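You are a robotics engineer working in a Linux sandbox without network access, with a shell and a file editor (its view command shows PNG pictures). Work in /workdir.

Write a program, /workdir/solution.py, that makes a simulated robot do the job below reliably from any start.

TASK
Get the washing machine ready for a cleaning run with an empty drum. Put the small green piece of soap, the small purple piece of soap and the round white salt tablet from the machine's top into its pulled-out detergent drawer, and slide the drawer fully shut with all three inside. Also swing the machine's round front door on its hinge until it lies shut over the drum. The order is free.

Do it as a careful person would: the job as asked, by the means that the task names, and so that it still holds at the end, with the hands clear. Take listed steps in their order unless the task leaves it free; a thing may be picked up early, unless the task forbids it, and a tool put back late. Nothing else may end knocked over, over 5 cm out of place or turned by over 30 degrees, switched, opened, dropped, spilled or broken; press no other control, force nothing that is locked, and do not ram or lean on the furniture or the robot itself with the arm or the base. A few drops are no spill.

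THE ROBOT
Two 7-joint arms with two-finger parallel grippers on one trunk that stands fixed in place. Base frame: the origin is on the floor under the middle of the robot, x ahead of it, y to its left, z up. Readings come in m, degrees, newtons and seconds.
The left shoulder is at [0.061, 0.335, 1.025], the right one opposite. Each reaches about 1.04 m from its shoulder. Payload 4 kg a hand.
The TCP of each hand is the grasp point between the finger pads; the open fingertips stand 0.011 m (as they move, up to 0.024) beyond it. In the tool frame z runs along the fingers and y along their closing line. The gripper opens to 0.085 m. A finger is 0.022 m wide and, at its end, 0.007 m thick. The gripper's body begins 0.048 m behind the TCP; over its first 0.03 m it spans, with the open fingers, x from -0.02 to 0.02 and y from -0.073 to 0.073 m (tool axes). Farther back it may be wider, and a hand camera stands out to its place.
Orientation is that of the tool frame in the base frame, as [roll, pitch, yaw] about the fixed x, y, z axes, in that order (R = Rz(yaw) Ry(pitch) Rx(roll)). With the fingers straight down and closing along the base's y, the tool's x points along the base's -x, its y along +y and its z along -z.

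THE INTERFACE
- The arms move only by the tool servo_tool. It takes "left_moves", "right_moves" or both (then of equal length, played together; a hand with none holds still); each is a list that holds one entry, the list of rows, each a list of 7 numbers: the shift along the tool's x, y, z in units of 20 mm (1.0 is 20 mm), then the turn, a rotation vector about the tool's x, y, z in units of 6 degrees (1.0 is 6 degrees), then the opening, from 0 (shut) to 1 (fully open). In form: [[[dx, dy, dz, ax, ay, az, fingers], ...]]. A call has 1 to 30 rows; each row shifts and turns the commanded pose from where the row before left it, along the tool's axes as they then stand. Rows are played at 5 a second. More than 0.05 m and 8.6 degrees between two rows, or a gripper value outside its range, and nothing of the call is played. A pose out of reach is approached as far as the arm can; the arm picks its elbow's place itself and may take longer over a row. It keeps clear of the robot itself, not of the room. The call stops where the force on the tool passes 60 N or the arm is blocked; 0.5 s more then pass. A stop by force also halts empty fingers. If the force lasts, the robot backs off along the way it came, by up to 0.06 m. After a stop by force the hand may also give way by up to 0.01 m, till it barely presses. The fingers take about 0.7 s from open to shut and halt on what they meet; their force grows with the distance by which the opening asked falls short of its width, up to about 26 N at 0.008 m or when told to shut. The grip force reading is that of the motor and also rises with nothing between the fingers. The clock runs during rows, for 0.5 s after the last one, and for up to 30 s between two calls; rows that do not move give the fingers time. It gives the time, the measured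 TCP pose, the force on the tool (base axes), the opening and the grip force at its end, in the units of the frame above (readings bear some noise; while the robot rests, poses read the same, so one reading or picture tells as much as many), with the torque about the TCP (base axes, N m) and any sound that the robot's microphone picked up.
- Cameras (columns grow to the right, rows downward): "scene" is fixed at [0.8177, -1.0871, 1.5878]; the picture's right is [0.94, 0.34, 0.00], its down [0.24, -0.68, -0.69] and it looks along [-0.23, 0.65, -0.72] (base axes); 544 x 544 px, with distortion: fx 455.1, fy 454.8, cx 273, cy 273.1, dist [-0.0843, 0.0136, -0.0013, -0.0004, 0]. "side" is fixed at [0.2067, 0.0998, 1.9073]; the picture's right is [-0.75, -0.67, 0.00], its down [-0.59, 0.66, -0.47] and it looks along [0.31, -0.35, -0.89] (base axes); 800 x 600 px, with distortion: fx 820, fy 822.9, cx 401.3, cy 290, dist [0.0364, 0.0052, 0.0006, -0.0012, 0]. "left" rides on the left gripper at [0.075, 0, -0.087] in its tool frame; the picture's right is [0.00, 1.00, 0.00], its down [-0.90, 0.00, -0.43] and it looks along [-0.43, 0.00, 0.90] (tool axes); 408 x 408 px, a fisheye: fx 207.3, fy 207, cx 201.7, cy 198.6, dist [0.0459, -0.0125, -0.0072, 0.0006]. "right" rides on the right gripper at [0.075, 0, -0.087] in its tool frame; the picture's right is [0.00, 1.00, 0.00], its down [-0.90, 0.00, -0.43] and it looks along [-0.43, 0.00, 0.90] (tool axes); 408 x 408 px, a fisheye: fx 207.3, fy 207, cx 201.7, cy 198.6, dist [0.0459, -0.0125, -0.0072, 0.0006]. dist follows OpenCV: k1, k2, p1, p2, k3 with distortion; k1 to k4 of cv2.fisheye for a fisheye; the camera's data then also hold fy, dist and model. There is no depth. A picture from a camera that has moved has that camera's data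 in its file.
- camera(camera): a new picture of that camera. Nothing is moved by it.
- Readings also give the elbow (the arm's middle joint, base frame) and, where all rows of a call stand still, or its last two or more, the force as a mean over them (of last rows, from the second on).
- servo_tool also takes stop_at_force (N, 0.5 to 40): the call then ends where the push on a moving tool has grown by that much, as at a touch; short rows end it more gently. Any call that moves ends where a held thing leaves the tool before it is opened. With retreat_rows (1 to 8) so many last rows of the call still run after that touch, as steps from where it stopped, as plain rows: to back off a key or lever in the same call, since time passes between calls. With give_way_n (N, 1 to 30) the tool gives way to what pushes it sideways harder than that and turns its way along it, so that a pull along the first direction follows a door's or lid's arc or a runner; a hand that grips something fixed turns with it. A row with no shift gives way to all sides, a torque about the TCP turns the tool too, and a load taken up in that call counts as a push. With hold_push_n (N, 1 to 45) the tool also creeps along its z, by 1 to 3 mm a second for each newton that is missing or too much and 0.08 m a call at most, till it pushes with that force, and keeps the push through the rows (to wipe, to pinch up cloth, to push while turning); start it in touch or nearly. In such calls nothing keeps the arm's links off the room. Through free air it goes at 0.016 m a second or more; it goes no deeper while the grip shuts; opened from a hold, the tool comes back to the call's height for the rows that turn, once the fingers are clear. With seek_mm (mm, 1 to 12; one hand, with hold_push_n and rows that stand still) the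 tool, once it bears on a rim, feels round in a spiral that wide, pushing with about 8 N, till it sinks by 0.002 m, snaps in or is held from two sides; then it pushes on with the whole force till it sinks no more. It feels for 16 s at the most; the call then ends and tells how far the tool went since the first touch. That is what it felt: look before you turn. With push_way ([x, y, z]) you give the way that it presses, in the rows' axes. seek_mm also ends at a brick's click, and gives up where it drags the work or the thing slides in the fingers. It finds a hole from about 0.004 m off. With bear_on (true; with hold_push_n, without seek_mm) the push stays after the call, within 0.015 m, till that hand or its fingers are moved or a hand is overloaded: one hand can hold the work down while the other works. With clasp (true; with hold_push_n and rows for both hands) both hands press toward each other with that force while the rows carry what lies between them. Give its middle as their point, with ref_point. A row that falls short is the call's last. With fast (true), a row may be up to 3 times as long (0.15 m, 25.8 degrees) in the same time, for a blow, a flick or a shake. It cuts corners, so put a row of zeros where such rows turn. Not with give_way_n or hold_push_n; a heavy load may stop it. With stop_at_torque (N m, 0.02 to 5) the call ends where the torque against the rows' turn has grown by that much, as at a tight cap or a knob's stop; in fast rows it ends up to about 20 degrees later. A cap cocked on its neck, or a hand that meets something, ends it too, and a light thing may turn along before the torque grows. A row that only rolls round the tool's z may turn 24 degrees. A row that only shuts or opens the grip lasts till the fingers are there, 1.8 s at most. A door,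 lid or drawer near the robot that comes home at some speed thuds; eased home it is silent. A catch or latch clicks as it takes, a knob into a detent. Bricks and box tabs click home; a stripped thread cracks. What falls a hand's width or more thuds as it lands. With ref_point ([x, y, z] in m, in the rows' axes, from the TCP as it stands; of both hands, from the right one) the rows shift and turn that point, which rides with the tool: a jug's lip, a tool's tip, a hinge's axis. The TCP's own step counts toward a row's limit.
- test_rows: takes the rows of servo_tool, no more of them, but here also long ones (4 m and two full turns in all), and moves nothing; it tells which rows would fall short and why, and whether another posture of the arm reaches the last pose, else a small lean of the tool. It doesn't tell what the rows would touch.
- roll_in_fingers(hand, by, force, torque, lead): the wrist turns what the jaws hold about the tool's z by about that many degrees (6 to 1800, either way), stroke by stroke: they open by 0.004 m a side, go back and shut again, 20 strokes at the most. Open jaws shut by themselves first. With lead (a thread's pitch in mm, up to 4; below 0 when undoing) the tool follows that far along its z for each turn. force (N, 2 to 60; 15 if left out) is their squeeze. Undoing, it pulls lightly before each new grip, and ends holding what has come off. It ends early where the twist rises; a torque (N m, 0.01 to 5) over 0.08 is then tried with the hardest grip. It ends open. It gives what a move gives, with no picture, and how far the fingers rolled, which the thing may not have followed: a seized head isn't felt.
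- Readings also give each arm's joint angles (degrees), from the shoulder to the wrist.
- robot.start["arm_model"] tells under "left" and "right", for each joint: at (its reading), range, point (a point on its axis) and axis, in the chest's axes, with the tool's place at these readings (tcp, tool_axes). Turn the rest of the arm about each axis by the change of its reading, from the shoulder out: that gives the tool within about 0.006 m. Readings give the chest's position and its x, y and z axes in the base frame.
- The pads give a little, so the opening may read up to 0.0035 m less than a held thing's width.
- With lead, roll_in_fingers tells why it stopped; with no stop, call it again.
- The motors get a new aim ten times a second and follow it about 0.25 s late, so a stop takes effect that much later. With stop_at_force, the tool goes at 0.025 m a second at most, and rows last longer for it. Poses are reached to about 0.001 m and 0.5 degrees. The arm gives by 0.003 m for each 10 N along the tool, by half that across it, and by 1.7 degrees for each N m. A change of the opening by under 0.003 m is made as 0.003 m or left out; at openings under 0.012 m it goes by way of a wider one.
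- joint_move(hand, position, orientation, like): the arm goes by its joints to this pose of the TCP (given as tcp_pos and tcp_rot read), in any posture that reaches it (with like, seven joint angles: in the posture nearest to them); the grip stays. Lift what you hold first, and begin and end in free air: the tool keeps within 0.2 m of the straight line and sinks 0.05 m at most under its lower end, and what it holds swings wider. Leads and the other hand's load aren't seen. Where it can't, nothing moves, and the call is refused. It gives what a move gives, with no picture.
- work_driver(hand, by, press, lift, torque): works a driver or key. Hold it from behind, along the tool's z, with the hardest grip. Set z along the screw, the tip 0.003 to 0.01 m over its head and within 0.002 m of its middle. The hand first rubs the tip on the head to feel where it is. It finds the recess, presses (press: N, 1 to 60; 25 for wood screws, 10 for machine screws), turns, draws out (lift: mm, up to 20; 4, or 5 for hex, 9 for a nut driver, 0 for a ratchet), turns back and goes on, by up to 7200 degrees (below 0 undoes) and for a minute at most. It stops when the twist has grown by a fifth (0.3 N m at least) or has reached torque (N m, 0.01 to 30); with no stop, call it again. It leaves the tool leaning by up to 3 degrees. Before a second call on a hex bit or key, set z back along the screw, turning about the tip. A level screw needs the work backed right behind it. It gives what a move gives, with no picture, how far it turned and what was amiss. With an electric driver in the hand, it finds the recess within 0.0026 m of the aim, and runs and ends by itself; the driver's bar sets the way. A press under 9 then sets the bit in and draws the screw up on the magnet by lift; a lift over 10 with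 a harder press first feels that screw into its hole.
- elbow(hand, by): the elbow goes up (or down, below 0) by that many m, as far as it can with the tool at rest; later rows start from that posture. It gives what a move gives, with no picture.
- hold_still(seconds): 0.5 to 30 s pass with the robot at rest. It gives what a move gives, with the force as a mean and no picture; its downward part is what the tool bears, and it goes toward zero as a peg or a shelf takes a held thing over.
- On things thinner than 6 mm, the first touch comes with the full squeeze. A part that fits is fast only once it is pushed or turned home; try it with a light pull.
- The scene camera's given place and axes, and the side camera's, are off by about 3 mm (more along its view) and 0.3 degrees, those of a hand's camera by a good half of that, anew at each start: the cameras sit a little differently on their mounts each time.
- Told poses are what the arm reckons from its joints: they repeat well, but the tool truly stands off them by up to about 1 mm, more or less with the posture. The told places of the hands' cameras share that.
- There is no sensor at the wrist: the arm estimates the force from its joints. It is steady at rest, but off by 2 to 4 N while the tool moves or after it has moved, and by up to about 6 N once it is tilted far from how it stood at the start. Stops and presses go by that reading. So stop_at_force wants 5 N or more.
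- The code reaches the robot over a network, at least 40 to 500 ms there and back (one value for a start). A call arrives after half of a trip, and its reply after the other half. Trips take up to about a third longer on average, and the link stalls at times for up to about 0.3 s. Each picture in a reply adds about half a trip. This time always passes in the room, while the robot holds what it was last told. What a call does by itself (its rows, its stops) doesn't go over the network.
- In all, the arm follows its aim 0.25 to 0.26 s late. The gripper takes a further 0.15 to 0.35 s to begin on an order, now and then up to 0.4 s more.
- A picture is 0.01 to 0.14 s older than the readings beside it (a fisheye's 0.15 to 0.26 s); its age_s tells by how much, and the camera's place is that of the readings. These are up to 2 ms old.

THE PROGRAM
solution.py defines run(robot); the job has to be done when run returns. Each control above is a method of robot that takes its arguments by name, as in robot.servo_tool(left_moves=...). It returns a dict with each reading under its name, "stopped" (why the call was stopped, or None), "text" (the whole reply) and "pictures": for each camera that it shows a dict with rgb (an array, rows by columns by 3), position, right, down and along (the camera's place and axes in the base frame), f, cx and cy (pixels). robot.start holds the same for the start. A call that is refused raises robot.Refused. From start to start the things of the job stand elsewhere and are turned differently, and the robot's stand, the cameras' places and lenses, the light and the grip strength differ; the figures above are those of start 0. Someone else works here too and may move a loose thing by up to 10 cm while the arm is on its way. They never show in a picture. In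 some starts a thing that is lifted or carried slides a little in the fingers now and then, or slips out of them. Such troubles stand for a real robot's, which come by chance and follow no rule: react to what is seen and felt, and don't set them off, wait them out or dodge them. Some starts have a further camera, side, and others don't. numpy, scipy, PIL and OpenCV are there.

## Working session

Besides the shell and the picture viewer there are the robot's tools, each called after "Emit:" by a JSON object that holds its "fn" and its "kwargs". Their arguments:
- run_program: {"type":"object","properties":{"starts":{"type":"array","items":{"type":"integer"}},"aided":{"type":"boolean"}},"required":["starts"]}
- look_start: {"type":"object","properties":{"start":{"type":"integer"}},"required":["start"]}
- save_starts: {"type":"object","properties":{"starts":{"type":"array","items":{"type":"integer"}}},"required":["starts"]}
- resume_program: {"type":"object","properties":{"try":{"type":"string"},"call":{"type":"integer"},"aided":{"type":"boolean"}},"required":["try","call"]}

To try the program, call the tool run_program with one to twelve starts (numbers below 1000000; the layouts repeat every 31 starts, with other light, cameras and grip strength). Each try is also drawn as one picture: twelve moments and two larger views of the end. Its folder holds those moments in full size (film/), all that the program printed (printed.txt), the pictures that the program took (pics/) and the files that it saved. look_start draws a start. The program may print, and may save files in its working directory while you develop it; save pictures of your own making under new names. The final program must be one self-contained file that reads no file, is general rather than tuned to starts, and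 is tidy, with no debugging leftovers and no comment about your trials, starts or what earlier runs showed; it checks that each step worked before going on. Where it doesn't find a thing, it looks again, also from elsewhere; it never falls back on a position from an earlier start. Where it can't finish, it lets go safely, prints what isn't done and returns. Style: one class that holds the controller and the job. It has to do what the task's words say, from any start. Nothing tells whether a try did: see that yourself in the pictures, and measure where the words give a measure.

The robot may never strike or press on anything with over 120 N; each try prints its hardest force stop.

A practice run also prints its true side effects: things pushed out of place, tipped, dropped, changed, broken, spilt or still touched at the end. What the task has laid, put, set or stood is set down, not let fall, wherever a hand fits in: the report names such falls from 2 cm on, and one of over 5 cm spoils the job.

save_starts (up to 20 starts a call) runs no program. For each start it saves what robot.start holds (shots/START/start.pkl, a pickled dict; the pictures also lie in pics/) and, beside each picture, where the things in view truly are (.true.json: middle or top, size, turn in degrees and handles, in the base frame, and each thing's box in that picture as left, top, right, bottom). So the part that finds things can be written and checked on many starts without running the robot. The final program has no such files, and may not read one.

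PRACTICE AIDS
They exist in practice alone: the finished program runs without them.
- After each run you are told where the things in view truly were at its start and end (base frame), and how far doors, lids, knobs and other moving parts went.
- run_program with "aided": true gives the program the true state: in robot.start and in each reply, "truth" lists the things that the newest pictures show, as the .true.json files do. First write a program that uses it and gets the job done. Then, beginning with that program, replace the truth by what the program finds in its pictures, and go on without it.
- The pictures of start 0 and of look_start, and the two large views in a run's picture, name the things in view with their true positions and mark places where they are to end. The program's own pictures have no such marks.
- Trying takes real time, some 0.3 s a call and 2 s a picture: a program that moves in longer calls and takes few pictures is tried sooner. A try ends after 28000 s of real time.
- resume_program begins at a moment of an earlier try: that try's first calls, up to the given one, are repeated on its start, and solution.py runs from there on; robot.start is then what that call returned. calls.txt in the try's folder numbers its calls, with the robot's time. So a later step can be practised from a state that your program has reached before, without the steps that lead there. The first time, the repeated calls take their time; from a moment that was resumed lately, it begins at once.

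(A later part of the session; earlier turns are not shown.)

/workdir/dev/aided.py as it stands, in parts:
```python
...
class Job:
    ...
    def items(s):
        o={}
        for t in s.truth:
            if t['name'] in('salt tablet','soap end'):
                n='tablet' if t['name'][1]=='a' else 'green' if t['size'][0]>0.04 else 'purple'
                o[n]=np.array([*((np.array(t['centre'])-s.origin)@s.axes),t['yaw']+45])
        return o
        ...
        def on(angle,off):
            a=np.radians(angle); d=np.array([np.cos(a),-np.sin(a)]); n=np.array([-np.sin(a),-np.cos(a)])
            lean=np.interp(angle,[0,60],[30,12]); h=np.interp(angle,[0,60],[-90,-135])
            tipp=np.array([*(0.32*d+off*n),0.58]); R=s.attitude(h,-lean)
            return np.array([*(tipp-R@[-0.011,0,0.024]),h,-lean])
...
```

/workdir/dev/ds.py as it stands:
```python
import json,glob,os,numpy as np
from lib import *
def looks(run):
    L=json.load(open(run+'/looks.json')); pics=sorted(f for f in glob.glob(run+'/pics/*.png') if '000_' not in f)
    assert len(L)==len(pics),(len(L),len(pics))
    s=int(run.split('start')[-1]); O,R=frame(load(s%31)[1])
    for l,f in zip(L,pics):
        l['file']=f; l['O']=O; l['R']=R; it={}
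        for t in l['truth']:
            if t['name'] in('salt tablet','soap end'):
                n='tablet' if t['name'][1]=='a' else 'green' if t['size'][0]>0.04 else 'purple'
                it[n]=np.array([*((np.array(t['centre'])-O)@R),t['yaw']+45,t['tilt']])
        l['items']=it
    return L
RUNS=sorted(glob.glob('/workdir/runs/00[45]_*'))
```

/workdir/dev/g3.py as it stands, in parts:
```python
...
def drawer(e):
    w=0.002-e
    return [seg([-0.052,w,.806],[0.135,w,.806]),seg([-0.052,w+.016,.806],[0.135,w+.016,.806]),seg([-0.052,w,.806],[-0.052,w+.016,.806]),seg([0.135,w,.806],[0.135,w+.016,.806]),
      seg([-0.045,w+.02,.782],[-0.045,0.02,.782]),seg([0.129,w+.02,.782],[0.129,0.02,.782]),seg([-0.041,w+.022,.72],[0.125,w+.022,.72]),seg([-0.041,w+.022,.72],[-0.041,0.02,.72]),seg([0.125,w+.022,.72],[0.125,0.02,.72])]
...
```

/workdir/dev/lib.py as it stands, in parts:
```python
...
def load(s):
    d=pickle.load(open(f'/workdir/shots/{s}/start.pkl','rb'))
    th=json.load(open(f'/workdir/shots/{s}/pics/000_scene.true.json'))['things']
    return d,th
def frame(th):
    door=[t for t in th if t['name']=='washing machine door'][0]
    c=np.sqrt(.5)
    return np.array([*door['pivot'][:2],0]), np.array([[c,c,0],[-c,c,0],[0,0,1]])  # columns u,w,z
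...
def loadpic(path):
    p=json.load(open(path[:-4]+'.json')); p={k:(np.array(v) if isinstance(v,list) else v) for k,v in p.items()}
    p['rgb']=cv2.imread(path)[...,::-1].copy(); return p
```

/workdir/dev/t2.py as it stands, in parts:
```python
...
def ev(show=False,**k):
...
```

```bash
cd /workdir/dev; cat > t6.py <<'E'
from t1 import *
res=0.0015
def score(c,r=0.0115,ro=(0.018,0.022,0.026),eps=0.008,kt=1.0,sig=1.0,flat=0.0,wo=0.6,inc=1.3,low=0,wl=0.5):
    g=np.log(c['im'].astype(np.float32)+8); ok=c['ok']
    ch=ni.gaussian_filter(g[...,1]-0.5*(g[...,0]+g[...,2]),2); ch-=np.median(ch[ok]) if ok.any() else 0
    L=g.mean(2); ok2=ni.minimum_filter(ok,3)
    gx=ni.gaussian_filter(L,sig,order=(0,1))*ok2; gy=ni.gaussian_filter(L,sig,order=(1,0))*ok2
    n=np.sqrt(gx*gx+gy*gy+eps*eps); gx/=n; gy/=n
    h,w=L.shape; X,Y=np.meshgrid(np.arange(w,dtype=np.float32),np.arange(h,dtype=np.float32))
    k=0.016/(c['cam'][2]-c['z']); sx=((c['cam'][0]-c['lo'][0])/res-X)*k; sy=((c['cam'][1]-c['lo'][1])/res-Y)*k
    S=[]
    for a in np.arange(16)*np.pi/8:
        ca,sa=np.float32(np.cos(a)),np.float32(np.sin(a))
        gr=-(gx*ca+gy*sa); gt=gx*sa-gy*ca
        at=lambda m,r:cv2.remap(m,X+r/res*ca,Y+r/res*sa,cv2.INTER_LINEAR)
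        S.append(at(gr*abs(gr)-kt*gt*gt,r)-wo*sum(at(gr,x) for x in ro)/len(ro))
    s=np.mean(S,0)
    if low: s=(1-wl)*s+wl*np.sort(S,0)[:low].mean(0)
    if flat: s-=flat*ni.uniform_filter(gx*gx+gy*gy,7)
    s[abs(ch)>0.09]=0; s[~ok]=0
    U=c['lo'][0]+X*res; W=c['lo'][1]+Y*res
    lo,hi=((-0.076,0.022),(0.52,0.56)) if c['where']=='top' else((-0.032,-0.118),(0.116,0.02))
    s[(U<lo[0])|(U>hi[0])|(W<lo[1])|(W>hi[1])]=0
    c['steep']=np.hypot(sx,sy)*res<0.016*inc
    s[~c['steep']]=0
    if c['tag'].startswith(('hover','staged')):
        s[(np.hypot(U-c['c'][0],W-c['c'][1])>0.05) if c['c'] is not None else U>-9]=0
    return s,U,W
import t2; t2.score=score; ev=t2.ev
if __name__=='__main__':
  for k in (dict(wo=1.0),dict(low=8),dict(flat=0.2),dict(sig=1.3),dict(eps=0.005),dict(kt=0.5),dict(kt=0.5,flat=0.2,wo=0.8)): ev(**k)
  ev(True)
E
time python t6.py
```

```text
{'wo': 1.0} 76 true [0.61  0.725 0.827 0.885 1.05  1.21 ] false [0.64 0.59 0.57 0.54 0.51 0.36] err [ 3.    6.35 10.8 ]
{'low': 8} 76 true [0.41  0.44  0.508 0.58  0.695 0.935] false [0.36  0.287 0.247 0.212 0.19  0.08 ] err [2.95 5.45 7.8 ]
{'flat': 0.2} 76 true [0.47  0.595 0.65  0.68  0.79  0.98 ] false [0.43  0.41  0.41  0.382 0.35  0.18 ] err [2.95 5.45 7.8 ]
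{'sig': 1.3} 76 true [0.55  0.67  0.73  0.775 0.9   1.035] false [0.5   0.49  0.487 0.45  0.43  0.26 ] err [ 3.05  5.95 10.8 ]
{'eps': 0.005} 76 true [0.59  0.695 0.755 0.79  0.907 1.085] false [0.58 0.5  0.49 0.46 0.44 0.29] err [2.85 5.85 7.8 ]
{'kt': 0.5} 76 true [0.68  0.755 0.81  0.85  0.95  1.09 ] false [0.59  0.578 0.57  0.542 0.524 0.36 ] err [ 2.85  5.95 10.8 ]
{'kt': 0.5, 'flat': 0.2, 'wo': 0.8} 76 true [0.56  0.695 0.785 0.81  0.935 1.12 ] false [0.58  0.53  0.51  0.49  0.464 0.29 ] err [ 2.85  6.2  10.8 ]
{} 76 true [0.58  0.67  0.725 0.77  0.867 1.05 ] false [0.5  0.47 0.46 0.45 0.42 0.27] err [ 2.85  5.85 10.8 ]
(0.58, 0.0108, '_start8', 'survey1', 'top')
(0.64, 0.0024, 'start12', 'drawer', 'top')
(0.7, 0.0017, '_start4', 'drawer', 'drawer')
(0.71, 0.0061, 'start28', 'drawer', 'top')
(0.73, 0.0053, 'start28', 'drawer', 'top')
(0.74, 0.0021, 'start19', 'drawer', 'top')
(0.76, 0.0013, 'start27', 'survey3', 'top')
(0.76, 0.0068, 'start13', 'drawer', 'top')
(0.78, 0.0008, 'start19', 'drawer', 'drawer')
(0.78, 0.0016, 'start19', 'drawer', 'top')
(0.5, 'start13', 'survey3', 'top', 0.502, 0.043)
(0.49, 'start28', 'survey3', 'top', -0.02, 0.345)
(0.47, 'start19', 'drawer', 'top', 0.199, 0.063)
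(0.47, '_start6', 'drawer', 'top', 0.197, 0.062)
(0.46, 'start27', 'survey3', 'top', 0.518, 0.234)
(0.46, 'start19', 'drawer', 'top', 0.196, 0.063)
(0.46, 'start19', 'drawer', 'top', 0.196, 0.03)
(0.46, 'start12', 'survey2', 'top', 0.457, 0.09)
(0.46, '_start1', 'survey3', 'top', 0.498, 0.042)
(0.45, 'start19', 'survey3', 'top', 0.475, 0.079)
real	1m59.396s
user	1m54.037s
sys	0m17.710s
```

Create /workdir/dev/new.py:
```python
"""Loads a washing machine's detergent drawer, slides it shut and swings the door shut.

Places are given in the machine's frame, which is found in the pictures: its origin is on the floor
under the door's hinge, u runs along the front to the right, w into the machine and z up.
A pose of the right hand is (u, w, z, heading, tilt): the heading is the side that the hand's camera
is on, counted from u, and the tilt swings the fingers from straight down toward that side.
A place of a thing is (u, w, yaw). Lengths are in metres and angles in degrees.
"""

import cv2
import numpy as np
from scipy import ndimage
from scipy.spatial.transform import Rotation

# The things: length, width, height.
SIZES = {
    "green soap": (0.043, 0.025, 0.014),
    "purple soap": (0.036, 0.030, 0.013),
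    "salt tablet": (0.027, 0.027, 0.016),
}
TABLET = "salt tablet"
TABLET_FACE = 0.0115  # radius of its flat face, inside the chamfer
SOAP_HUES = {"green soap": (-0.6, 1.0, -0.4), "purple soap": (0.35, -1.0, 0.65)}  # weights of log RGB

# The machine. Rectangles are given by their lowest and highest (u, w).
TOP = 0.85
TOP_AREA = np.array([[-0.076, 0.022], [0.520, 0.560]])
GROOVE = np.array([[-0.058, 0.062], [0.501, 0.551]])  # the dark line round the lid
FRONT = 0.012
TRAY_FLOOR, TRAY_RIM, TRAY_SIDES, TRAY_FRONT = 0.72, 0.782, (-0.041, 0.125), 0.022
PANEL_TOP, PANEL_SIDES, PANEL_FACE, PANEL_BACK = 0.806, (-0.052, 0.135), 0.003, 0.018
LIP_TOP, LIP_SIDES, LIP_FRONT = 0.733, (-0.015, 0.100), -0.018
DOOR_MIDDLE, DOOR_HEIGHT, DOOR_FACE = 0.222, 0.44, 0.02
DOOR_CIRCLES = ((0.218, 0.015), (0.218, -0.008), (0.148, 0.02))  # radius, offset from the hinge's plane

# What stands round the top, as boxes: side wall, back wall, tap, bottles.
SURROUNDINGS = np.array([
    [[-0.25, 0.25, 0.0], [-0.122, 1.0, 2.0]],
    [[-0.20, 0.66, 0.0], [1.0, 1.0, 2.0]],
    [[0.22, 0.54, 0.0], [0.40, 0.70, 1.15]],
    [[0.56, 0.08, 0.0], [0.80, 0.70, 1.15]],
])

# The robot.
SHOULDER = np.array([0.061, -0.335, 1.025])  # the right one, base frame
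HAND_LENGTH, MAX_STRETCH = 0.31, 0.728  # wrist to TCP; shoulder to wrist
FULL_GAP, PAD_HALF_WIDTH = 0.085, 0.011
CARRY_HEIGHT, UPRIGHT_TILT = 0.03, 10

# Poses to look from, and the joint angles to have there. In front of the machine the elbow is
# swung toward the machine, away from the wall and the pipe opposite.
HOME, HOME_JOINTS = (0.12, 0.0, 1.10, 55, 25), (20, 10, 25, 92, -10, 55, 15)
FRONT_VIEW, FRONT_JOINTS = (0.17, -0.22, 0.90, -100, 0), (15, 42, 62, 110, -50, 60, -78)
DRAWER_VIEWS = ((0.0, -0.07, 0.93, 0, 15), (0.03, -0.12, 0.92, 25, 25))
TOP_VIEWS = (HOME, (0.10, 0.26, 1.04, 80, 40), (0.30, 0.17, 1.04, 50, 40), (0.03, 0.03, 1.02, 55, 15),
             (0.32, 0.0, 1.04, 35, 25))


class WashingMachineJob:
    """The controller, the picture processing and the job."""

    def __init__(self, robot):
        self.robot = robot
        self.state = robot.start
        self.opening = FULL_GAP
        self.origin, self.axes = None, None
        self.drawer_out = None
        self.cord = np.zeros((0, 4))
        self.on_top, self.in_drawer = {}, {}
        self.held = None  # height of the TCP above the held thing's underside, and the tilt

    # ---------------------------------------------------------------- geometry

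    @staticmethod
    def turn(angle):
        return Rotation.from_euler("z", angle, degrees=True).as_matrix()

    @staticmethod
    def attitude(heading, tilt):
        return Rotation.from_euler("ZY", [heading, -tilt], degrees=True).as_matrix() * [1, -1, -1]

    @staticmethod
    def fingertip(gap):
        """How far the fingertips stand beyond the TCP at this opening."""
        return np.sqrt(0.0575**2 - (gap / 2 - 0.0055) ** 2) - 0.033

    def to_base(self, points):
        return self.origin + np.asarray(points) @ self.axes.T

    def to_machine(self, points):
        return (np.asarray(points) - self.origin) @ self.axes

    def tool_frame(self, pose):
        return self.to_base(pose[:3]), self.axes @ self.attitude(*pose[3:])

    # ---------------------------------------------------------------- controller

    def tool(self, hand="right"):
        axes = Rotation.from_euler("xyz", self.state[hand + "_tcp_rot"], degrees=True).as_matrix()
        return np.array(self.state[hand + "_tcp_pos"]), axes

    def pose(self):
        position, axes = self.tool()
        axes = self.axes.T @ axes
        heading = np.arctan2(axes[0, 1], -axes[1, 1])
        tilt = np.arctan2(axes[2, 0], -axes[2, 2])
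        return np.array([*self.to_machine(position), *np.degrees([heading, tilt])])

    def gap(self):
        return self.state["right_finger_gap"]

    def play(self, frames, hand="right", **options):
        """Leads the tool through frames (position, axes; base frame). False if it was stopped."""
        for first in range(0, len(frames), 30):
            position, axes = self.tool(hand)
            rows = []
            for next_position, next_axes in frames[first:first + 30]:
                shift = axes.T @ (next_position - position) / 0.02
                turn = Rotation.from_matrix(axes.T @ next_axes).as_rotvec(degrees=True) / 6
                rows.append([*shift.tolist(), *turn.tolist(), float(self.opening / FULL_GAP)])
                position, axes = next_position, next_axes
            self.state = self.robot.servo_tool(**{hand + "_moves": [rows]}, **options)
            if self.state["stopped"]:
                return False
        return True

    def move(self, *poses, step=0.03, **options):
        """Moves the right hand through the poses in straight lines. False if it was stopped."""
        frames, last = [], self.pose()
        for pose in np.array(poses, float):
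            change = pose - last
            count = max(1, np.linalg.norm(change[:3]) / step, np.linalg.norm(change[3:]) / 7.5)
            frames += [self.tool_frame(p) for p in np.linspace(last, pose, int(np.ceil(count)) + 1)[1:]]
            last = pose
        return self.play(frames, **options)

    def go(self, *poses):
        """A move through free air, which has to arrive."""
        if not self.move(*poses):
            raise RuntimeError(f"a move was stopped: {self.state['stopped']}")
        if np.linalg.norm(self.pose()[:3] - poses[-1][:3]) > 0.015:
            raise RuntimeError("the hand fell short of its goal")

    def set_fingers(self, gap):
        self.opening = gap
        self.state = self.robot.servo_tool(right_moves=[[[0, 0, 0, 0, 0, 0, float(gap / FULL_GAP)]]])

    def take_posture(self, pose, joints):
        """Goes to a pose in free air and brings the arm there into the posture nearest to joints."""
        self.go(pose)
        if np.abs(np.subtract(self.state["right_joint angles"], joints)).max() > 20:
            position, axes = self.tool_frame(pose)
            orientation = Rotation.from_matrix(axes).as_euler("xyz", degrees=True)
            self.state = self.robot.joint_move(hand="right", position=position.tolist(),
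                                               orientation=orientation.tolist(), like=list(joints))
            if self.state["stopped"]:
                raise RuntimeError(f"a change of posture was stopped: {self.state['stopped']}")

    def park_left_arm(self):
        """Draws the left hand back and to its own side if it is in the right arm's way."""
        position, axes = self.tool("left")
        if position[1] < 0.25:
            back, aside = np.array([0.29, position[1], 1.13]), np.array([0.29, 0.30, 1.13])
            path = np.vstack([np.linspace(position, back, 12)[1:], np.linspace(back, aside, 15)[1:]])
            if not self.play([(point, axes) for point in path], "left"):
                raise RuntimeError(f"the left arm was stopped: {self.state['stopped']}")

    # ---------------------------------------------------------------- pictures

    @staticmethod
    def pixels(picture, points):
        """Where points of the base frame lie in a picture; far outside it if they are out of view."""
        rays = points - picture["position"]
        x, y, z = (rays @ picture[axis] for axis in ("right", "down", "along"))
        k = picture["dist"]
        if picture["model"] == "fisheye":
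            radius = np.hypot(x, y) + 1e-12
            angle = np.arctan2(radius, z)
            scale = angle * np.polyval([*k[::-1], 1], np.minimum(angle, 1.2) ** 2) / radius
            x, y = x * scale, y * scale
        else:
            x, y = x / np.maximum(z, 1e-3), y / np.maximum(z, 1e-3)
            r2 = np.minimum(x * x + y * y, 2.0)
            scale = np.polyval([k[4], k[1], k[0], 1], r2)
            x, y = (x * scale + 2 * k[2] * x * y + k[3] * (r2 + 2 * x * x),
                    y * scale + 2 * k[3] * x * y + k[2] * (r2 + 2 * y * y))
        spots = np.stack([x * picture["f"] + picture["cx"], y * picture["fy"] + picture["cy"]], -1)
        return spots.clip(-1e4, 1e4).astype(np.float32)

    def hand_silhouette(self, picture):
        """The pixels of the right hand's picture that the gripper itself may cover."""
        half, tip = self.gap() / 2, self.fingertip(self.gap())
        pad = [(0.011, half + y, tip - z) for y in (0, 0.008) for z in (0, 0.04)]
        linkage = [(0.014, half + 0.008, tip - 0.025), (0.015, half + 0.033, tip - 0.055),
                   (0.015, 0.078, -0.075), (0.02, 0.05, -0.1), (0.02, 0.005, -0.1), (0.02, half, tip - 0.045)]
        body = [(0.02, 0, -0.052), (0.02, 0.02, -0.052), (0.038, 0.04, -0.09), (0.038, 0, -0.09)]
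        position, axes = self.tool()
        mask = np.zeros(picture["rgb"].shape[:2], np.uint8)
        for part in (pad, linkage, body):
            for side in (1, -1):
                corners = np.vstack([np.multiply(part, [face, side, 1]) for face in (1, -1)])
                points = np.linspace(corners[:, None], corners[None], 6).reshape(-1, 3)
                outline = self.pixels(picture, position + points @ axes.T).round().astype(np.int32)
                cv2.fillConvexPoly(mask, cv2.convexHull(outline), 1)
        return mask > 0

    def prepare(self, picture, camera):
        """Adds the logarithm of the colours, and which pixels show the room, to a picture."""
        picture = dict(picture, log=np.log(picture["rgb"].astype(np.float32) + 8))
        rows, columns = np.indices(picture["rgb"].shape[:2])
        valid = np.ones(rows.shape, bool)
        if camera == "right":
            valid = np.hypot(columns - picture["cx"], rows - picture["cy"]) < 1.13 * picture["f"]
            valid &= ~self.hand_silhouette(picture)
        return dict(picture, valid=valid.astype(np.float32))

    def look(self, camera="right"):
        self.state = self.robot.hold_still(seconds=0.5)
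        return self.prepare(self.robot.camera(camera=camera)["pictures"][camera], camera)

    @staticmethod
    def sample(image, spots):
        return cv2.remap(image, spots[..., 0], spots[..., 1], cv2.INTER_LINEAR)

    def overhead(self, picture, area, height, cell):
        """A level rectangle as seen in a picture: log colours, validity and (u, w) of its cells."""
        grid = np.dstack(np.meshgrid(*(np.arange(low, high, cell) for low, high in np.transpose(area))))
        spots = self.pixels(picture, self.to_base(np.dstack([grid, np.full(grid.shape[:2], height)])))
        return self.sample(picture["log"], spots), self.sample(picture["valid"], spots) > 0.99, grid

    @staticmethod
    def widen(area, margin):
        return np.asarray(area) + [[-margin], [margin]]

    # ---------------------------------------------------------------- finding the machine

    def groove_evidence(self, picture, area, cell):
        """How much each cell looks like a thin dark line along u, and along w."""
        colours, valid, _ = self.overhead(picture, area, TOP, cell)
        reach = round(0.009 / cell)
        valid = ndimage.minimum_filter(valid, 2 * reach + 1)
        maps = []
        for across in (0, 1):
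            grey = ndimage.gaussian_filter(colours.mean(2), np.roll([0.5, 0.012 / cell], across))
            before, after = np.roll(grey, reach, across), np.roll(grey, -reach, across)
            depth = (np.minimum(before, after) - grey - abs(before - after) / 2).clip(0)
            maps.append(depth / (depth + 0.03) * valid)
        return np.array(maps)

    def fit_groove(self, pictures, origin, yaws, reach, cell):
        """Lays the machine's frame where the groove shows best. Gives the share seen of its sides."""
        length, depth = np.round((GROOVE[1] - GROOVE[0]) / cell).astype(int)
        fits = []
        for yaw in yaws:
            self.origin, self.axes = origin, self.turn(yaw)
            along_u, along_w = sum(self.groove_evidence(p, self.widen(GROOVE, reach), cell) for p in pictures)
            along_u = ndimage.gaussian_filter1d(along_u, 1, 0).cumsum(1)
            along_w = ndimage.gaussian_filter1d(along_w, 1, 1).cumsum(0)
            rows = (along_u[:, length:] - along_u[:, :-length]) / length
            columns = (along_w[depth:] - along_w[:-depth]) / depth
            sides = np.array([rows[:-depth], rows[depth:], columns[:, :-length], columns[:, length:]])
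            score = np.sqrt(sides.clip(0)).sum(0)
            j, i = np.unravel_index(score.argmax(), score.shape)
            fits.append((score[j, i], self.to_base([i * cell - reach, j * cell - reach, 0]), self.axes,
                         sides[:, j, i]))
        _, self.origin, self.axes, shares = max(fits, key=lambda fit: fit[0])
        return shares

    def locate_machine(self, first_pictures):
        """Searches the space before the right arm for the machine, then measures it from close by."""
        self.fit_groove(first_pictures, SHOULDER * [1, 1, 0] + [0.45, 0.11, 0], np.arange(-65, -24, 2), 0.21, 0.003)
        self.take_posture(HOME, HOME_JOINTS)
        pictures = []
        for view in (HOME, *TOP_VIEWS[-2:]):
            self.go(view)
            pictures.append(self.look())
            for reach, turns, cell in ((0.09, np.arange(-4, 5), 0.003), (0.024, np.arange(-1, 1.1, 0.25), 0.001)):
                yaw = np.degrees(np.arctan2(self.axes[1, 0], self.axes[0, 0]))
                shares = self.fit_groove(pictures, self.origin, yaw + turns, reach, cell)
            if np.sort(shares)[1] > 0.12:
                return
        raise RuntimeError("the washing machine was not found")

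    def best_outline(self, pictures, outline, values):
        """The value for which outline(value), a list of curves, lies best on the pictures' edges."""
        curves = self.to_base([outline(value) for value in values])
        scores = np.zeros(len(values))
        for picture in pictures:
            grey = picture["log"].mean(2)
            slope = np.dstack([ndimage.gaussian_filter(grey, 1.3, order) for order in ((0, 1), (1, 0))])
            slope *= (picture["valid"] / np.sqrt((slope**2).sum(2) + 0.01**2))[..., None]
            spots = self.pixels(picture, curves)
            ways = np.gradient(spots, axis=2).reshape(len(values), -1, 2)
            ways /= np.linalg.norm(ways, axis=2, keepdims=True) + 1e-6
            slopes = self.sample(slope, spots.reshape(ways.shape))
            scores += ((slopes**2).sum(2) - 2 * (slopes * ways).sum(2) ** 2).mean(1)
        return values[scores.argmax()], scores.max()

    @staticmethod
    def drawer_outline(out):
        edges = [[(u, w - out, z) for u in sides] for sides, w, z in (
            (PANEL_SIDES, PANEL_FACE, PANEL_TOP), (PANEL_SIDES, PANEL_BACK, PANEL_TOP), (LIP_SIDES, LIP_FRONT, LIP_TOP))]
        edges += [[(u, w - out, PANEL_TOP) for w in (PANEL_FACE, PANEL_BACK)] for u in PANEL_SIDES]
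        return [np.linspace(*edge, 24) for edge in edges]

    @staticmethod
    def door_axes(angle):
        """The door's direction from its hinge, and the normal of its outer face."""
        cos, sin = np.cos(np.radians(angle)), np.sin(np.radians(angle))
        return np.array([cos, -sin, 0]), np.array([-sin, -cos, 0])

    def door_outline(self, angle):
        along, outward = self.door_axes(angle)
        around = np.linspace(0, 2 * np.pi, 72)[:, None]
        circle = np.cos(around) * along + np.sin(around) * [0, 0, 1]
        middle = DOOR_MIDDLE * along + [0, 0, DOOR_HEIGHT]
        return [middle + offset * outward + radius * circle for radius, offset in DOOR_CIRCLES]

    # ---------------------------------------------------------------- finding the things

    def find_soap(self, picture, name, area, level):
        """Fits the soap's silhouette to the patch of its colour. Gives a score and the place."""
        length, width, height = SIZES[name]
        cell = 0.001
        colours, valid, grid = self.overhead(picture, self.widen(area, 0.04), level, cell)
        if valid.mean() < 0.05:
            return 0.0, None
        hue = ndimage.gaussian_filter(colours @ np.float32(SOAP_HUES[name]), 1.2)
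        hue = (hue - np.median(hue[valid])) * valid
        labels, _ = ndimage.label(hue > 0.11)
        camera = self.to_machine(picture["position"])
        magnified = (camera[2] - level) / (camera[2] - level - 0.8 * height)
        angles = np.radians(np.arange(0, 360, 10))
        ways = np.stack([np.cos(angles), np.sin(angles)], 1)
        skews = angles - np.radians(np.arange(0, 180, 2))[:, None]
        corner = 0.004
        extents = (length / 2 - corner) * abs(np.cos(skews)) + (width / 2 - corner) * abs(np.sin(skews)) + corner
        best = 0.0, None
        for label, box in enumerate(ndimage.find_objects(labels), 1):
            patch = labels[box] == label
            if not 0.3 < patch.sum() * cell**2 / (length * width) < 3.5:
                continue
            strength = np.percentile(hue[box][patch], 75)
            patch = ndimage.binary_opening(patch & (hue[box] > 0.55 * strength), iterations=2)
            if strength < 0.15 or not patch.any():
                continue
            points = grid[box][patch]
            middle = camera[:2] + (points.mean(0) - camera[:2]) * 2 / (1 + magnified)
            upper = magnified * extents + (magnified - 1) * ways @ (middle - camera[:2])
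            misfit = ((points - middle) @ ways.T).max(0) - np.maximum(extents, upper)
            shifts = misfit @ ways * 2 / len(ways)
            misfit -= shifts @ ways.T
            errors = misfit.std(1) + abs(misfit.mean(1)) / 3
            index = errors.argmin()
            middle = middle + shifts[index]
            score = 1 - errors[index] / 0.005
            if score > best[0] and np.all((middle > area[0]) & (middle < area[1])):
                best = score, np.array([*middle, 2.0 * index])
        return best

    def find_tablet(self, picture, area, level):
        """Looks for a pale disc with a shadow round it. Gives a score and the place."""
        cell, level = 0.0015, level + SIZES[TABLET][2]
        colours, valid, grid = self.overhead(picture, self.widen(area, 0.03), level, cell)
        if valid.mean() < 0.05:
            return 0.0, None
        grey = colours.mean(2)
        slope = np.dstack([ndimage.gaussian_filter(grey, 1, order) for order in ((0, 1), (1, 0))])
        slope *= (ndimage.minimum_filter(valid, 3) / np.sqrt((slope**2).sum(2) + 0.008**2))[..., None]
        cells = np.dstack(np.indices(grey.shape, np.float32)[::-1])
        sectors = []
        for angle in np.radians(np.arange(0, 360, 22.5)):
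            way = np.float32([np.cos(angle), np.sin(angle)])
            fall, sideways = slope @ -way, slope @ np.float32([-way[1], way[0]])
            rim = self.sample(fall * abs(fall) - sideways**2, cells + way * (TABLET_FACE / cell))
            shadow = sum(self.sample(-fall, cells + way * (radius / cell)) for radius in (0.018, 0.022, 0.026))
            sectors.append(rim + 0.2 * shadow)
        score = (np.mean(sectors, 0) + np.sort(sectors, 0)[:8].mean(0)) / 2
        hue = ndimage.gaussian_filter(colours[..., 1] - grey, 2)
        camera = self.to_machine(picture["position"])
        score *= valid & (abs(hue - np.median(hue[valid])) < 0.06)
        score *= np.linalg.norm(grid - camera[:2], axis=2) < 1.4 * (camera[2] - level)
        score *= np.all((grid > area[0]) & (grid < area[1]), axis=2)
        peak = np.unravel_index(ndimage.gaussian_filter(score, 0.7).argmax(), score.shape)
        return score[peak], np.array([*grid[peak], 0.0])

    def find(self, picture, name, area, level):
        """The place of a thing that lies in the area at that level, or None."""
        if name == TABLET:
            score, place = self.find_tablet(picture, area, level)
        else:
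            score, place = self.find_soap(picture, name, area, level)
        return place if score > 0.36 else None

    def trace_cord(self, picture):
        """Follows the cord over the top from front to back. Gives it as balls (u, w, z, radius)."""
        cell = 0.002
        colours, valid, grid = self.overhead(picture, self.widen(GROOVE, -0.02) + [[0, -0.06], [0, 0.03]],
                                             TOP + 0.004, cell)
        edges = abs(ndimage.gaussian_filter(colours.mean(2), (3, 0.7), (0, 1))) * ndimage.minimum_filter(valid, 15)
        totals = ndimage.gaussian_filter1d(np.tanh(edges / 0.05), 2.5, 1)
        for row in range(1, len(totals)):
            totals[row] += ndimage.grey_dilation(totals[row - 1], structure=np.array([-0.05, 0, -0.05]))
        column, balls = totals[-1].argmax(), []
        for row in reversed(range(len(totals))):
            low = max(column - 1, 0)
            column = low + totals[row, low:column + 2].argmax()
            balls.append([*grid[row, column], TOP + 0.005, 0.007])
        return np.array(balls[::3])

    def survey_top(self):
        """Finds the cord and the things that are not in the drawer, from as many views as it takes."""
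        self.on_top = {}
        self.opening = FULL_GAP
        self.take_posture(HOME, HOME_JOINTS)
        for view in TOP_VIEWS:
            wanted = [name for name in SIZES if name not in self.in_drawer and name not in self.on_top]
            if not wanted:
                break
            if view != HOME:
                self.travel(np.array(view))
            picture = self.look()
            if view == HOME:
                self.cord = self.trace_cord(picture)
            for name in wanted:
                place = self.find(picture, name, TOP_AREA, TOP)
                if place is not None:
                    self.on_top[name] = place

    def measure_drawer(self):
        """Looks down on the drawer and notes how far it is out. Gives the picture."""
        self.opening = FULL_GAP
        for view in DRAWER_VIEWS:
            self.go(view)
            picture = self.look()
            self.drawer_out, score = self.best_outline([picture], self.drawer_outline, np.arange(-0.004, 0.22, 0.001))
            if score > 0.25:
                return picture
        raise RuntimeError("the drawer was not found")

    def survey_drawer(self, released=None):
        """Notes what lies in the drawer. A thing just released there is looked for from both views."""
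        picture = self.measure_drawer()
        area = np.array([[TRAY_SIDES[0] + 0.008, TRAY_FRONT - self.drawer_out + 0.008], [TRAY_SIDES[1] - 0.008, FRONT]])
        for view in DRAWER_VIEWS:
            if view != DRAWER_VIEWS[0]:
                self.go(view)
                picture = self.look()
            places = {name: self.find(picture, name, area, TRAY_FLOOR) for name in SIZES}
            places = {name: place for name, place in places.items() if place is not None}
            if all(name in places for name in (*self.in_drawer, released) if name):
                break
        self.in_drawer = places

    def measure_door(self):
        """The door's angle, from the hand's camera and the scene's."""
        self.opening = FULL_GAP
        for shift in ((0, 0, 0, 0, 0), (0.08, -0.03, -0.05, 0, 0)):
            self.go(np.add(FRONT_VIEW, shift))
            pictures = [self.look(), self.look("scene")]
            angle, score = self.best_outline(pictures, self.door_outline, np.arange(-2, 100, 0.5))
            if score > 0.25:
                return angle
        raise RuntimeError("the door was not found")

    # ---------------------------------------------------------------- planning over the top

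    def hand_balls(self, gap):
        """The hand as balls (x, y, z, radius) in the tool's frame."""
        half, tip = gap / 2, self.fingertip(gap)
        side = [(x, half + 0.0035, tip - z, 0.004) for x in (-0.008, 0, 0.008) for z in (0.003, 0.012, 0.024)]
        side += [(x, y, z, 0.009) for x in (-0.01, 0.01)
                 for y, z in ((half + 0.024, tip - 0.051), (0.06, -0.072), (0.06, -0.087))]
        side += [(-0.05, 0.012, -0.093, 0.012), (0.075, 0.033, -0.155, 0.02), (0.087, 0.005, -0.10, 0.02)]
        stem = [(0, 0, -z, radius) for z, radius in
                ((0.11, 0.04), (0.15, 0.04), (0.20, 0.042), (0.25, 0.046), (HAND_LENGTH, 0.058))]
        return np.vstack([side, np.multiply(side, [1, -1, 1, 1]), stem])

    def clutter(self, but):
        """The cord and the other things on the top as balls."""
        balls = [self.cord]
        for name, (u, w, yaw) in self.on_top.items():
            if name != but:
                inner = np.array(SIZES[name]) / 2 - 0.007
                offsets = [self.turn(yaw) @ (inner * [a, b, 0]) for a in (-1, 0, 1) for b in (-1, 0, 1)]
                balls.append([[*(offset + [u, w, TOP + 0.007]), 0.008] for offset in offsets])
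        return np.vstack(balls)

    def margins(self, pose, gap, clutter=None):
        """How far a pose stays from the arm's full stretch, from the surroundings and from clutter."""
        balls, axes = self.hand_balls(gap), self.attitude(*pose[3:])
        wrist = pose[:3] - HAND_LENGTH * axes[:, 2]
        arm = self.to_machine(SHOULDER) - wrist
        back = arm * [1, 1, 0] / np.linalg.norm(arm[:2])
        middles = np.vstack([pose[:3] + balls[:, :3] @ axes.T, wrist + 0.07 * back, wrist + 0.14 * back])[:, None]
        radii = np.append(balls[:, 3], [0.05, 0.05])[:, None]
        outside = np.maximum(SURROUNDINGS[:, 0] - middles, middles - SURROUNDINGS[:, 1])
        room = (np.linalg.norm(outside.clip(0), axis=2) + outside.max(2).clip(None, 0) - radii).min()
        things = np.inf
        if clutter is not None:
            things = (np.linalg.norm(middles - clutter[:, :3], axis=2) - radii - clutter[:, 3]).min()
        return np.array([MAX_STRETCH - np.linalg.norm(arm), room, things])

    def pinch_pose(self, place, level, heading, tilt, width):
        """The pose at which the pads' low corners pinch a thing, just clear of what it lies on."""
        cos, sin = np.cos(np.radians(tilt)), np.sin(np.radians(tilt))
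        tip, slope, middle_height = self.fingertip(width), max(sin / cos, 1e-6), 0.008
        ahead = min(middle_height / slope, 2 * PAD_HALF_WIDTH / cos - middle_height * slope)
        offset = tip * sin - PAD_HALF_WIDTH * cos + (ahead - middle_height * slope) / 2
        u, w = place[:2] - offset * self.turn(heading)[:2, 0]
        return np.array([u, w, level + tip * cos + PAD_HALF_WIDTH * sin + 0.0015, heading, tilt])

    def above(self, pose, distance):
        """The pose drawn back, halfway between straight up and along the fingers."""
        way = np.array([0, 0, 1]) - self.attitude(*pose[3:])[:, 2]
        return pose + [*(distance * way / np.linalg.norm(way)), 0, 0]

    def plan_grasp(self, name, prefer=None):
        """The pose, opening and width of the most upright grasp that is in reach and clear of all."""
        place, (length, width, _) = self.on_top[name], SIZES[name]
        clutter = self.clutter(name)
        du, dw = place[:2] - self.to_machine(SHOULDER)[:2]
        bearing = np.degrees(np.arctan2(dw, du))
        grasps = []
        for heading in np.arange(place[2] % 7.5 - 52.5, 150, 7.5):
            skew, across, span = 0, width, width
            if name != TABLET:
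                cos, sin = abs(self.turn(heading - place[2])[:2, 0])
                skew = np.degrees(np.arcsin(min(cos, sin)))
                across, span = length if sin > cos else width, length * sin + width * cos
            for tilt in (0, UPRIGHT_TILT, 20, 28, 35, 42, 48, 54):
                pose = self.pinch_pose(place, TOP, heading, tilt, across)
                cost = tilt / 60 + (tilt > UPRIGHT_TILT) + skew / 12 + 22 * (across - width) + abs(heading - bearing) / 300
                if prefer is not None:
                    cost += np.linalg.norm(pose[3:] - prefer[3:]) / 60
                for play, penalty in ((0.022, 0.0), (0.015, 0.3)):
                    reach, room, things = np.minimum(*(self.margins(p, span + play, clutter)
                                                       for p in (pose, self.above(pose, 0.06))))
                    if reach < 0:
                        break
                    penalty += 40 * max(0, 0.023 - reach) + 300 * max(0, 0.008 - things)
                    penalty += 100 * max(0, 0.025 - room) + 600 * max(0, 0.008 - room)
                    grasps.append((cost + penalty, pose, span + play, across))
        if not grasps:
            raise RuntimeError(f"the {name} is out of reach")
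        return min(grasps, key=lambda grasp: grasp[0])[1:]

    def route(self, goal):
        """A way over the top that keeps off the surroundings: straight, or by its open front part."""
        start = self.pose()
        gap = max(self.gap(), self.opening)
        middle = [0.12, 0.10, max(start[2], goal[2])]
        needed = np.minimum(self.margins(start, gap), self.margins(goal, gap)).clip(None, [0, 0.03, 0]) - 0.002
        routes = []
        for stops in ([], [[*middle, 60, max(start[4], goal[4]) / 2]], [[*middle, *start[3:]], [*middle, *goal[3:]]]):
            poses = np.array([start, *stops, goal])
            path = np.linspace(poses[:-1], poses[1:], 12).reshape(-1, 5)
            worst = np.min([self.margins(pose, gap) for pose in path], axis=0)
            routes.append(((needed - worst).clip(0).sum(), poses[1:]))
        return min(routes, key=lambda route: route[0])[1]

    def travel(self, goal):
        self.go(*self.route(goal))

    # ---------------------------------------------------------------- handling the things

    def holding(self):
        return self.gap() > 0.01

    def carry(self, *poses, **options):
        """Moves the held thing, and makes sure that it is still held. False if stopped by a touch."""
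        arrived = self.move(*poses, **options)
        if not arrived:
            self.state = self.robot.hold_still(seconds=1.0)
        if not self.holding():
            raise RuntimeError("the thing slipped out of the fingers")
        if not arrived and not options:
            raise RuntimeError("the hand was stopped while carrying")
        return arrived

    def line_up(self, name):
        """Brings the open fingers just over a thing, looking again on the way. Gives the grasp's pose."""
        pose, self.opening, width = self.plan_grasp(name)
        self.travel(self.above(pose, 0.06))
        close = False
        for _ in range(6):
            expected = self.on_top[name]
            place = self.find(self.look(), name, self.widen([expected[:2]] * 2, 0.035), TOP)
            if place is None:
                raise RuntimeError(f"the {name} is not where it was seen")
            self.on_top[name] = place
            if close and np.linalg.norm(place[:2] - expected[:2]) < 0.005:
                return self.pinch_pose(place, TOP, *pose[3:], width)
            last = pose
            pose, self.opening, width = self.plan_grasp(name, prefer=last)
            close = np.linalg.norm(pose[:3] - last[:3]) < 0.015 and np.linalg.norm(pose[3:] - last[3:]) < 20
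            if close:
                self.go(self.above(pose, 0.03))
            else:
                self.go(self.above(last, 0.06))
                self.travel(self.above(pose, 0.06))
        raise RuntimeError(f"the {name} could not be lined up with")

    def pick_up(self, name):
        pose = self.line_up(name)
        self.move(self.above(pose, 0.02), pose, step=0.005, stop_at_force=8)
        if self.pose()[2] > pose[2] + 0.004:
            raise RuntimeError(f"a finger came down on something beside the {name}")
        self.set_fingers(0.0)
        pose = self.pose()
        if not self.holding():
            raise RuntimeError(f"the fingers shut without the {name}")
        self.held = pose[2] - TOP, pose[4]
        del self.on_top[name]
        self.carry(pose + [0, 0, CARRY_HEIGHT, 0, 0])

    def resting_pose(self, place, level, heading):
        """The pose at which the held thing rests on a level surface as it lay before."""
        height, tilt = self.held
        pose = self.pinch_pose(np.asarray(place), level, heading, tilt, self.gap())
        pose[2] = level + height
        return pose

    def lower(self, pose):
        """Lowers the held thing until it touches. Gives how far above the pose that was."""
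        self.carry(pose - [0, 0, 0.001, 0, 0], step=0.005, stop_at_force=6)
        return self.pose()[2] - pose[2]

    def release(self):
        self.set_fingers(min(self.gap() + 0.011, FULL_GAP))
        self.held = None

    def bring_near(self, name):
        """Sets the held thing down on a free spot near the robot, where it can be gripped upright."""
        clutter = self.clutter(name)
        spots = np.array([(u, w) for u in np.arange(0.0, 0.33, 0.02) for w in np.arange(0.10, 0.21, 0.02)])
        free = np.linalg.norm(spots[:, None] - clutter[:, :2], axis=2).min(1)
        spot = spots[np.argmax(10 * free.clip(None, 0.07) - np.linalg.norm(spots - [0.06, 0.12], axis=1))]
        pose = self.resting_pose(spot, TOP, 62)
        self.carry(*self.route(pose + [0, 0, CARRY_HEIGHT, 0, 0]))
        self.lower(pose)
        self.release()
        self.go(self.above(self.pose(), 0.06))

    def put_in_drawer(self):
        """Sets the held thing down on the drawer's floor, as far as can be from what lies there."""
        slots = np.linspace(TRAY_SIDES[1] - 0.035, TRAY_SIDES[0] + 0.035, 25)
        taken = [place[0] for place in self.in_drawer.values()] + [-1.0]
        slot = slots[abs(slots[:, None] - taken).min(1).argmax()]
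        w = (TRAY_FRONT - self.drawer_out + FRONT) / 2 - 0.004
        height = self.pose()[2]
        pose = self.resting_pose((slot, w), TRAY_FLOOR, 0)
        self.carry(*self.route(np.array([pose[0] + 0.01, 0.08, height, *pose[3:]])))
        for attempt in range(3):
            self.carry([*pose[:2], height, *pose[3:]], pose + [0, 0, TRAY_RIM - TRAY_FLOOR + 0.015, 0, 0])
            if self.lower(pose) < 0.018:
                self.release()
                self.go([*self.pose()[:2], TOP + 0.08, *pose[3:]])
                return
            self.carry(self.pose() + [0, 0, 0.02, 0, 0])
            pose[0] += (np.mean(TRAY_SIDES) - pose[0]) / 3
            pose[1] += (-0.004, 0.008, 0.0)[attempt]
        raise RuntimeError("the hand does not go down into the drawer")

    def recover(self):
        """After a mishap: sets down what is held, and lifts the hand clear."""
        pose = self.pose()
        if self.held is not None and self.holding():
            safe = np.array([*pose[:2].clip(*self.widen(GROOVE, -0.02)), TOP + self.held[0], *pose[3:]])
            height = safe[2] + CARRY_HEIGHT
            self.move([*pose[:2], height, *pose[3:]], [*safe[:2], height, *safe[3:]])
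            self.move(safe, step=0.005, stop_at_force=6)
            self.release()
            pose = self.pose()
        self.held = None
        if pose[1] > FRONT + 0.03:
            self.move(self.above(pose, 0.06) if pose[2] < TOP + 0.1 else pose)
            self.move(*self.route(np.array(HOME)))
        else:
            clear = [pose[0], min(pose[1], -0.06)]
            self.move([*clear, *pose[2:]], [*clear, max(pose[2], TOP + 0.08), *pose[3:]])

    # ---------------------------------------------------------------- the job

    def load_one(self):
        """Brings the nearest thing a step on: into the drawer, or from afar to where it can be regripped."""
        self.survey_top()
        if len(self.on_top) + len(self.in_drawer) < len(SIZES):
            self.travel(np.array(HOME))
            self.survey_drawer()
        if not self.on_top:
            return
        if self.drawer_out < 0.14:
            raise RuntimeError("the drawer is not out far enough for the hand")
        shoulder = self.to_machine(SHOULDER)[:2]
        name = min(self.on_top, key=lambda name: np.linalg.norm(self.on_top[name][:2] - shoulder))
        self.pick_up(name)
        if self.held[1] > UPRIGHT_TILT + 3:
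            self.bring_near(name)
            self.travel(np.array(HOME))
        else:
            self.put_in_drawer()
            self.survey_drawer(released=name)

    def load_drawer(self):
        self.survey_drawer()
        for _ in range(16):
            self.attempt(self.load_one)
            if len(self.in_drawer) == len(SIZES):
                return True
        return False

    def fingertip_pose(self, point, heading, lean):
        """The pose that puts the shut fingertips' edge at a point, the hand leaning back from it."""
        edge = self.attitude(heading, -lean) @ [-PAD_HALF_WIDTH, 0, self.fingertip(0.0)]
        return np.array([*(point - edge), heading, -lean])

    def shut_drawer(self):
        """Pushes the drawer's front home, the last part slowly, and looks whether it stays."""
        def pushing(out):
            return self.fingertip_pose([0.07, PANEL_FACE - out, PANEL_TOP - 0.028], -90, np.interp(out, [0, 0.15], [18, 0]))

        self.measure_drawer()
        self.take_posture(FRONT_VIEW, FRONT_JOINTS)
        self.opening = 0.0
        before = pushing(self.drawer_out + 0.03)
        self.go([*before[:2], FRONT_VIEW[2], *before[3:]], before)
        self.move(pushing(0.014), step=0.01, stop_at_force=12)
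        touched = not self.move(pushing(-0.012), step=0.001, stop_at_force=12)
        home = touched and self.pose()[1] > pushing(0.007)[1]
        back = self.pose() - [0, 0.05, 0, 0, 0]
        self.go(back, [*back[:2], TOP + 0.08, *back[3:]])
        self.measure_drawer()
        return home and self.drawer_out < 0.008

    def shut_door(self):
        """Pushes the door round its hinge by its upper rim until it latches, and looks whether it stays."""
        def pushing(angle, off):
            along, outward = self.door_axes(angle)
            point = 0.32 * along + (DOOR_FACE + off) * outward + [0, 0, DOOR_HEIGHT + 0.15]
            return self.fingertip_pose(point, -90 - 0.75 * angle, np.interp(angle, [15, 55], [30, 0]))

        self.take_posture(FRONT_VIEW, FRONT_JOINTS)
        angle = self.measure_door()
        self.opening = 0.0
        before = pushing(angle, 0.035)
        self.go(before + [0, -0.04 * (angle < 30), 0.13, 0, 0], before)
        if self.move(*(pushing(a, -0.005) for a in np.linspace(angle, min(angle, 4), 15)), stop_at_force=15):
            self.move(pushing(-3, -0.005), step=0.002, stop_at_force=18)
        touched = self.state["stopped"] is not None
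        home = "click" in self.state["text"] or touched and self.pose()[1] > pushing(0, 0.004)[1]
        heading = self.pose()[3]
        back = self.pose() + [*(0.06 * self.turn(heading)[:, 0]), 0, 0]
        self.go(back, back + [0, -0.03, 0.15, 0, 0])
        return self.measure_door() < 2 and home

    def attempt(self, step):
        """Runs a step. If it fails, tells why and makes the hand safe."""
        try:
            return step()
        except (RuntimeError, self.robot.Refused) as error:
            print(f"{step.__name__}: {error}")
            self.recover()
            return False

    def run(self):
        loaded = drawer_shut = door_shut = False
        try:
            first_pictures = [self.prepare(picture, camera) for camera, picture in self.state["pictures"].items()
                              if camera != "left"]
            self.park_left_arm()
            self.locate_machine(first_pictures)
            loaded = self.attempt(self.load_drawer)
            drawer_shut = loaded and any(self.attempt(self.shut_drawer) for _ in range(3))
            door_shut = any(self.attempt(self.shut_door) for _ in range(3))
        except (RuntimeError, self.robot.Refused) as error:
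            print(f"Stopped: {error}")
        undone = [f"the {name} is not in the drawer" for name in SIZES if name not in self.in_drawer]
        undone += [f"the {part} is not shut" for part, shut in (("drawer", drawer_shut), ("door", door_shut)) if not shut]
        print("Not done: " + "; ".join(undone) if undone else "Done.")


def run(robot):
    WashingMachineJob(robot).run()
```

```text
New file created successfully at /workdir/dev/new.py
```

```bash
cd /workdir/dev; cat > off.py <<'E'
from ds import *
import new,types,time
from scipy.spatial.transform import Rotation
np.set_printoptions(suppress=True,precision=3,linewidth=220)
J=new.WashingMachineJob
def job(l):
    j=J(types.SimpleNamespace(start={})); j.origin,j.axes=l['O'],l['R']
    P,T=j.tool_frame(np.array(l['pose']))
    j.state={'right_tcp_pos':P,'right_tcp_rot':Rotation.from_matrix(T).as_euler('xyz',degrees=True),'right_finger_gap':l['gap']}
    return j,j.prepare(loadpic(l['file']),l['cam'])
E
cat > o7.py <<'E'
from off import *
for s in range(40):
    d,th=load(s); O,R=frame(th); j=J(types.SimpleNamespace(start=d)); t=time.time()
    pics=[j.prepare(p,c) for c,p in d['pictures'].items() if c!='left']
    sh=j.fit_groove(pics,new.SHOULDER*[1,1,0]+[0.45,0.11,0],np.arange(-65,-24,2),0.21,0.003)
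    print(s,(j.origin-O)@R,round(np.degrees(np.arctan2(j.axes[1,0],j.axes[0,0]))),sh,round(time.time()-t,1))
for r in RUNS:
    l=[l for l in looks(r) if l['tag']=='survey1'][0]; j,p=job(l); t=time.time(); j.origin=j.origin+[0.03,-0.04,0]
    for reach, turns, cell in ((0.09, np.arange(-4, 5), 0.003), (0.024, np.arange(-1, 1.1, 0.25), 0.001)):
        yaw = np.degrees(np.arctan2(j.axes[1, 0], j.axes[0, 0])); sh=j.fit_groove([p],j.origin,yaw+turns,reach,cell)
    print(r[-7:],(j.origin-l['O'])@l['R']*1000,round(np.degrees(np.arctan2(j.axes[1,0],j.axes[0,0])),2),sh,round(time.time()-t,1))
E
python o7.py
```

```text
0 [ 0.    -0.008  0.   ] -45 [1.185 0.209 0.532 0.84 ] 1.4
1 [0.003 0.005 0.   ] -45 [0.407 0.238 0.702 0.281] 1.3
2 [-0.001 -0.005  0.   ] -45 [1.521 0.022 0.943 0.737] 1.3
3 [ 0.008 -0.01   0.   ] -45 [0.835 0.074 0.266 0.352] 1.1
4 [-0.004 -0.001  0.   ] -45 [1.207 0.471 0.968 0.523] 1.2
5 [ 0.005 -0.001  0.   ] -45 [1.224 0.003 0.491 0.714] 1.2
6 [ 0.006 -0.007  0.   ] -45 [0.875 0.086 0.564 0.22 ] 0.8
7 [ 0.002 -0.004  0.   ] -45 [1.498 0.298 1.236 0.656] 1.3
8 [-0.002 -0.007  0.   ] -45 [1.458 0.51  0.833 0.949] 1.3
9 [-0.003 -0.004  0.   ] -45 [1.062 0.275 0.223 0.385] 1.2
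10 [ 0.001 -0.004  0.   ] -45 [1.49  0.544 0.934 0.91 ] 1.2
11 [ 0.001 -0.004  0.   ] -45 [1.302 0.272 0.983 0.577] 1.2
12 [ 0.004 -0.001  0.   ] -45 [1.259 0.569 0.919 0.99 ] 1.1
13 [ 0.003 -0.007  0.   ] -45 [1.163 0.479 0.761 0.608] 1.6
14 [ 0.    -0.005  0.   ] -45 [1.071 0.56  0.676 0.427] 1.1
15 [ 0.003 -0.003  0.   ] -45 [1.359 0.231 1.321 0.239] 1.1
16 [ 0.005 -0.004  0.   ] -45 [1.138 0.073 0.491 0.181] 1.3
17 [ 0.005 -0.004  0.   ] -45 [1.058 0.251 0.414 0.447] 1.2
18 [-0.001 -0.004  0.   ] -45 [0.932 0.531 0.862 0.458] 1.3
19 [ 0.004 -0.001  0.   ] -45 [1.37  0.707 1.109 0.981] 1.1
20 [ 0.003 -0.004  0.   ] -45 [1.033 0.555 0.957 0.522] 1.3
21 [ 0.001 -0.001  0.   ] -45 [0.959 0.451 1.164 0.876] 1.2
22 [-0.002 -0.004  0.   ] -45 [1.178 0.4   0.823 0.56 ] 1.1
23 [-0.001 -0.005  0.   ] -45 [1.077 0.377 0.526 0.742] 1.4
24 [ 0.002 -0.008  0.   ] -45 [1.07  0.109 0.596 0.753] 1.1
25 [-0.    -0.003  0.   ] -45 [1.204 0.644 0.859 0.794] 1.2
26 [-0.    -0.007  0.   ] -45 [1.422 0.171 1.413 0.782] 1.1
27 [-0.003 -0.006  0.   ] -45 [1.102 0.476 0.979 0.639] 1.0
28 [-0.001 -0.007  0.   ] -45 [1.022 0.099 0.646 0.458] 1.1
29 [ 0.001 -0.004  0.   ] -45 [1.059 0.159 1.201 0.346] 1.2
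30 [ 0.003 -0.003  0.   ] -45 [1.451 0.235 0.948 0.535] 1.1
31 [ 0.    -0.002  0.   ] -45 [1.33  0.502 0.955 0.423] 1.4
32 [-0.003 -0.001  0.   ] -45 [1.048 0.072 0.851 0.55 ] 1.1
33 [-0.001 -0.002  0.   ] -45 [1.139 0.018 0.685 0.519] 1.2
34 [-0.    -0.007  0.   ] -45 [0.882 0.2   0.588 0.577] 1.3
35 [-0.001 -0.001  0.   ] -45 [1.109 0.258 0.991 0.757] 1.2
36 [0.003 0.002 0.   ] -45 [0.612 0.271 0.871 0.364] 1.2
37 [ 0.003 -0.004  0.   ] -45 [0.872 0.627 1.474 0.535] 1.1
38 [-0.003 -0.007  0.   ] -45 [1.179 0.196 1.03  0.408] 1.3
39 [-0.001 -0.002  0.   ] -45 [1.43  0.653 0.85  0.739] 1.3
_start2 [ 1.497 -5.071  0.   ] -45.0 [0.639 0.278 0.816 0.502] 1.0
_start1 [2.511 1.938 0.   ] -45.25 [0.733 0.105 0.614 0.423] 1.0
start11 [-2.503 -1.071  0.   ] -45.0 [0.732 0.01  0.683 0.393] 0.9
start12 [-5.503  2.929  0.   ] -45.0 [0.735 0.    0.515 0.368] 0.9
start13 [1.497 1.929 0.   ] -45.0 [0.747 0.063 0.825 0.449] 0.9
start14 [1.497 2.929 0.   ] -45.0 [0.733 0.028 0.784 0.458] 0.8
start19 [-1.498 -0.058  0.   ] -45.25 [0.751 0.085 0.811 0.415] 0.9
start27 [-1.617  0.064  0.   ] -44.5 [0.669 0.282 0.659 0.394] 1.0
start28 [-3.498 -0.062  0.   ] -45.25 [0.686 0.    0.493 0.374] 0.8
start29 [-4.502 -1.058  0.   ] -45.25 [0.696 0.    0.686 0.437] 0.8
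_start4 [1.502 2.929 0.   ] -45.25 [0.732 0.335 0.8   0.433] 0.9
_start6 [-3.498 -0.062  0.   ] -45.25 [0.711 0.    0.477 0.375] 1.0
_start8 [-2.503  1.929  0.   ] -45.0 [0.721 0.    0.67  0.353] 0.8
```

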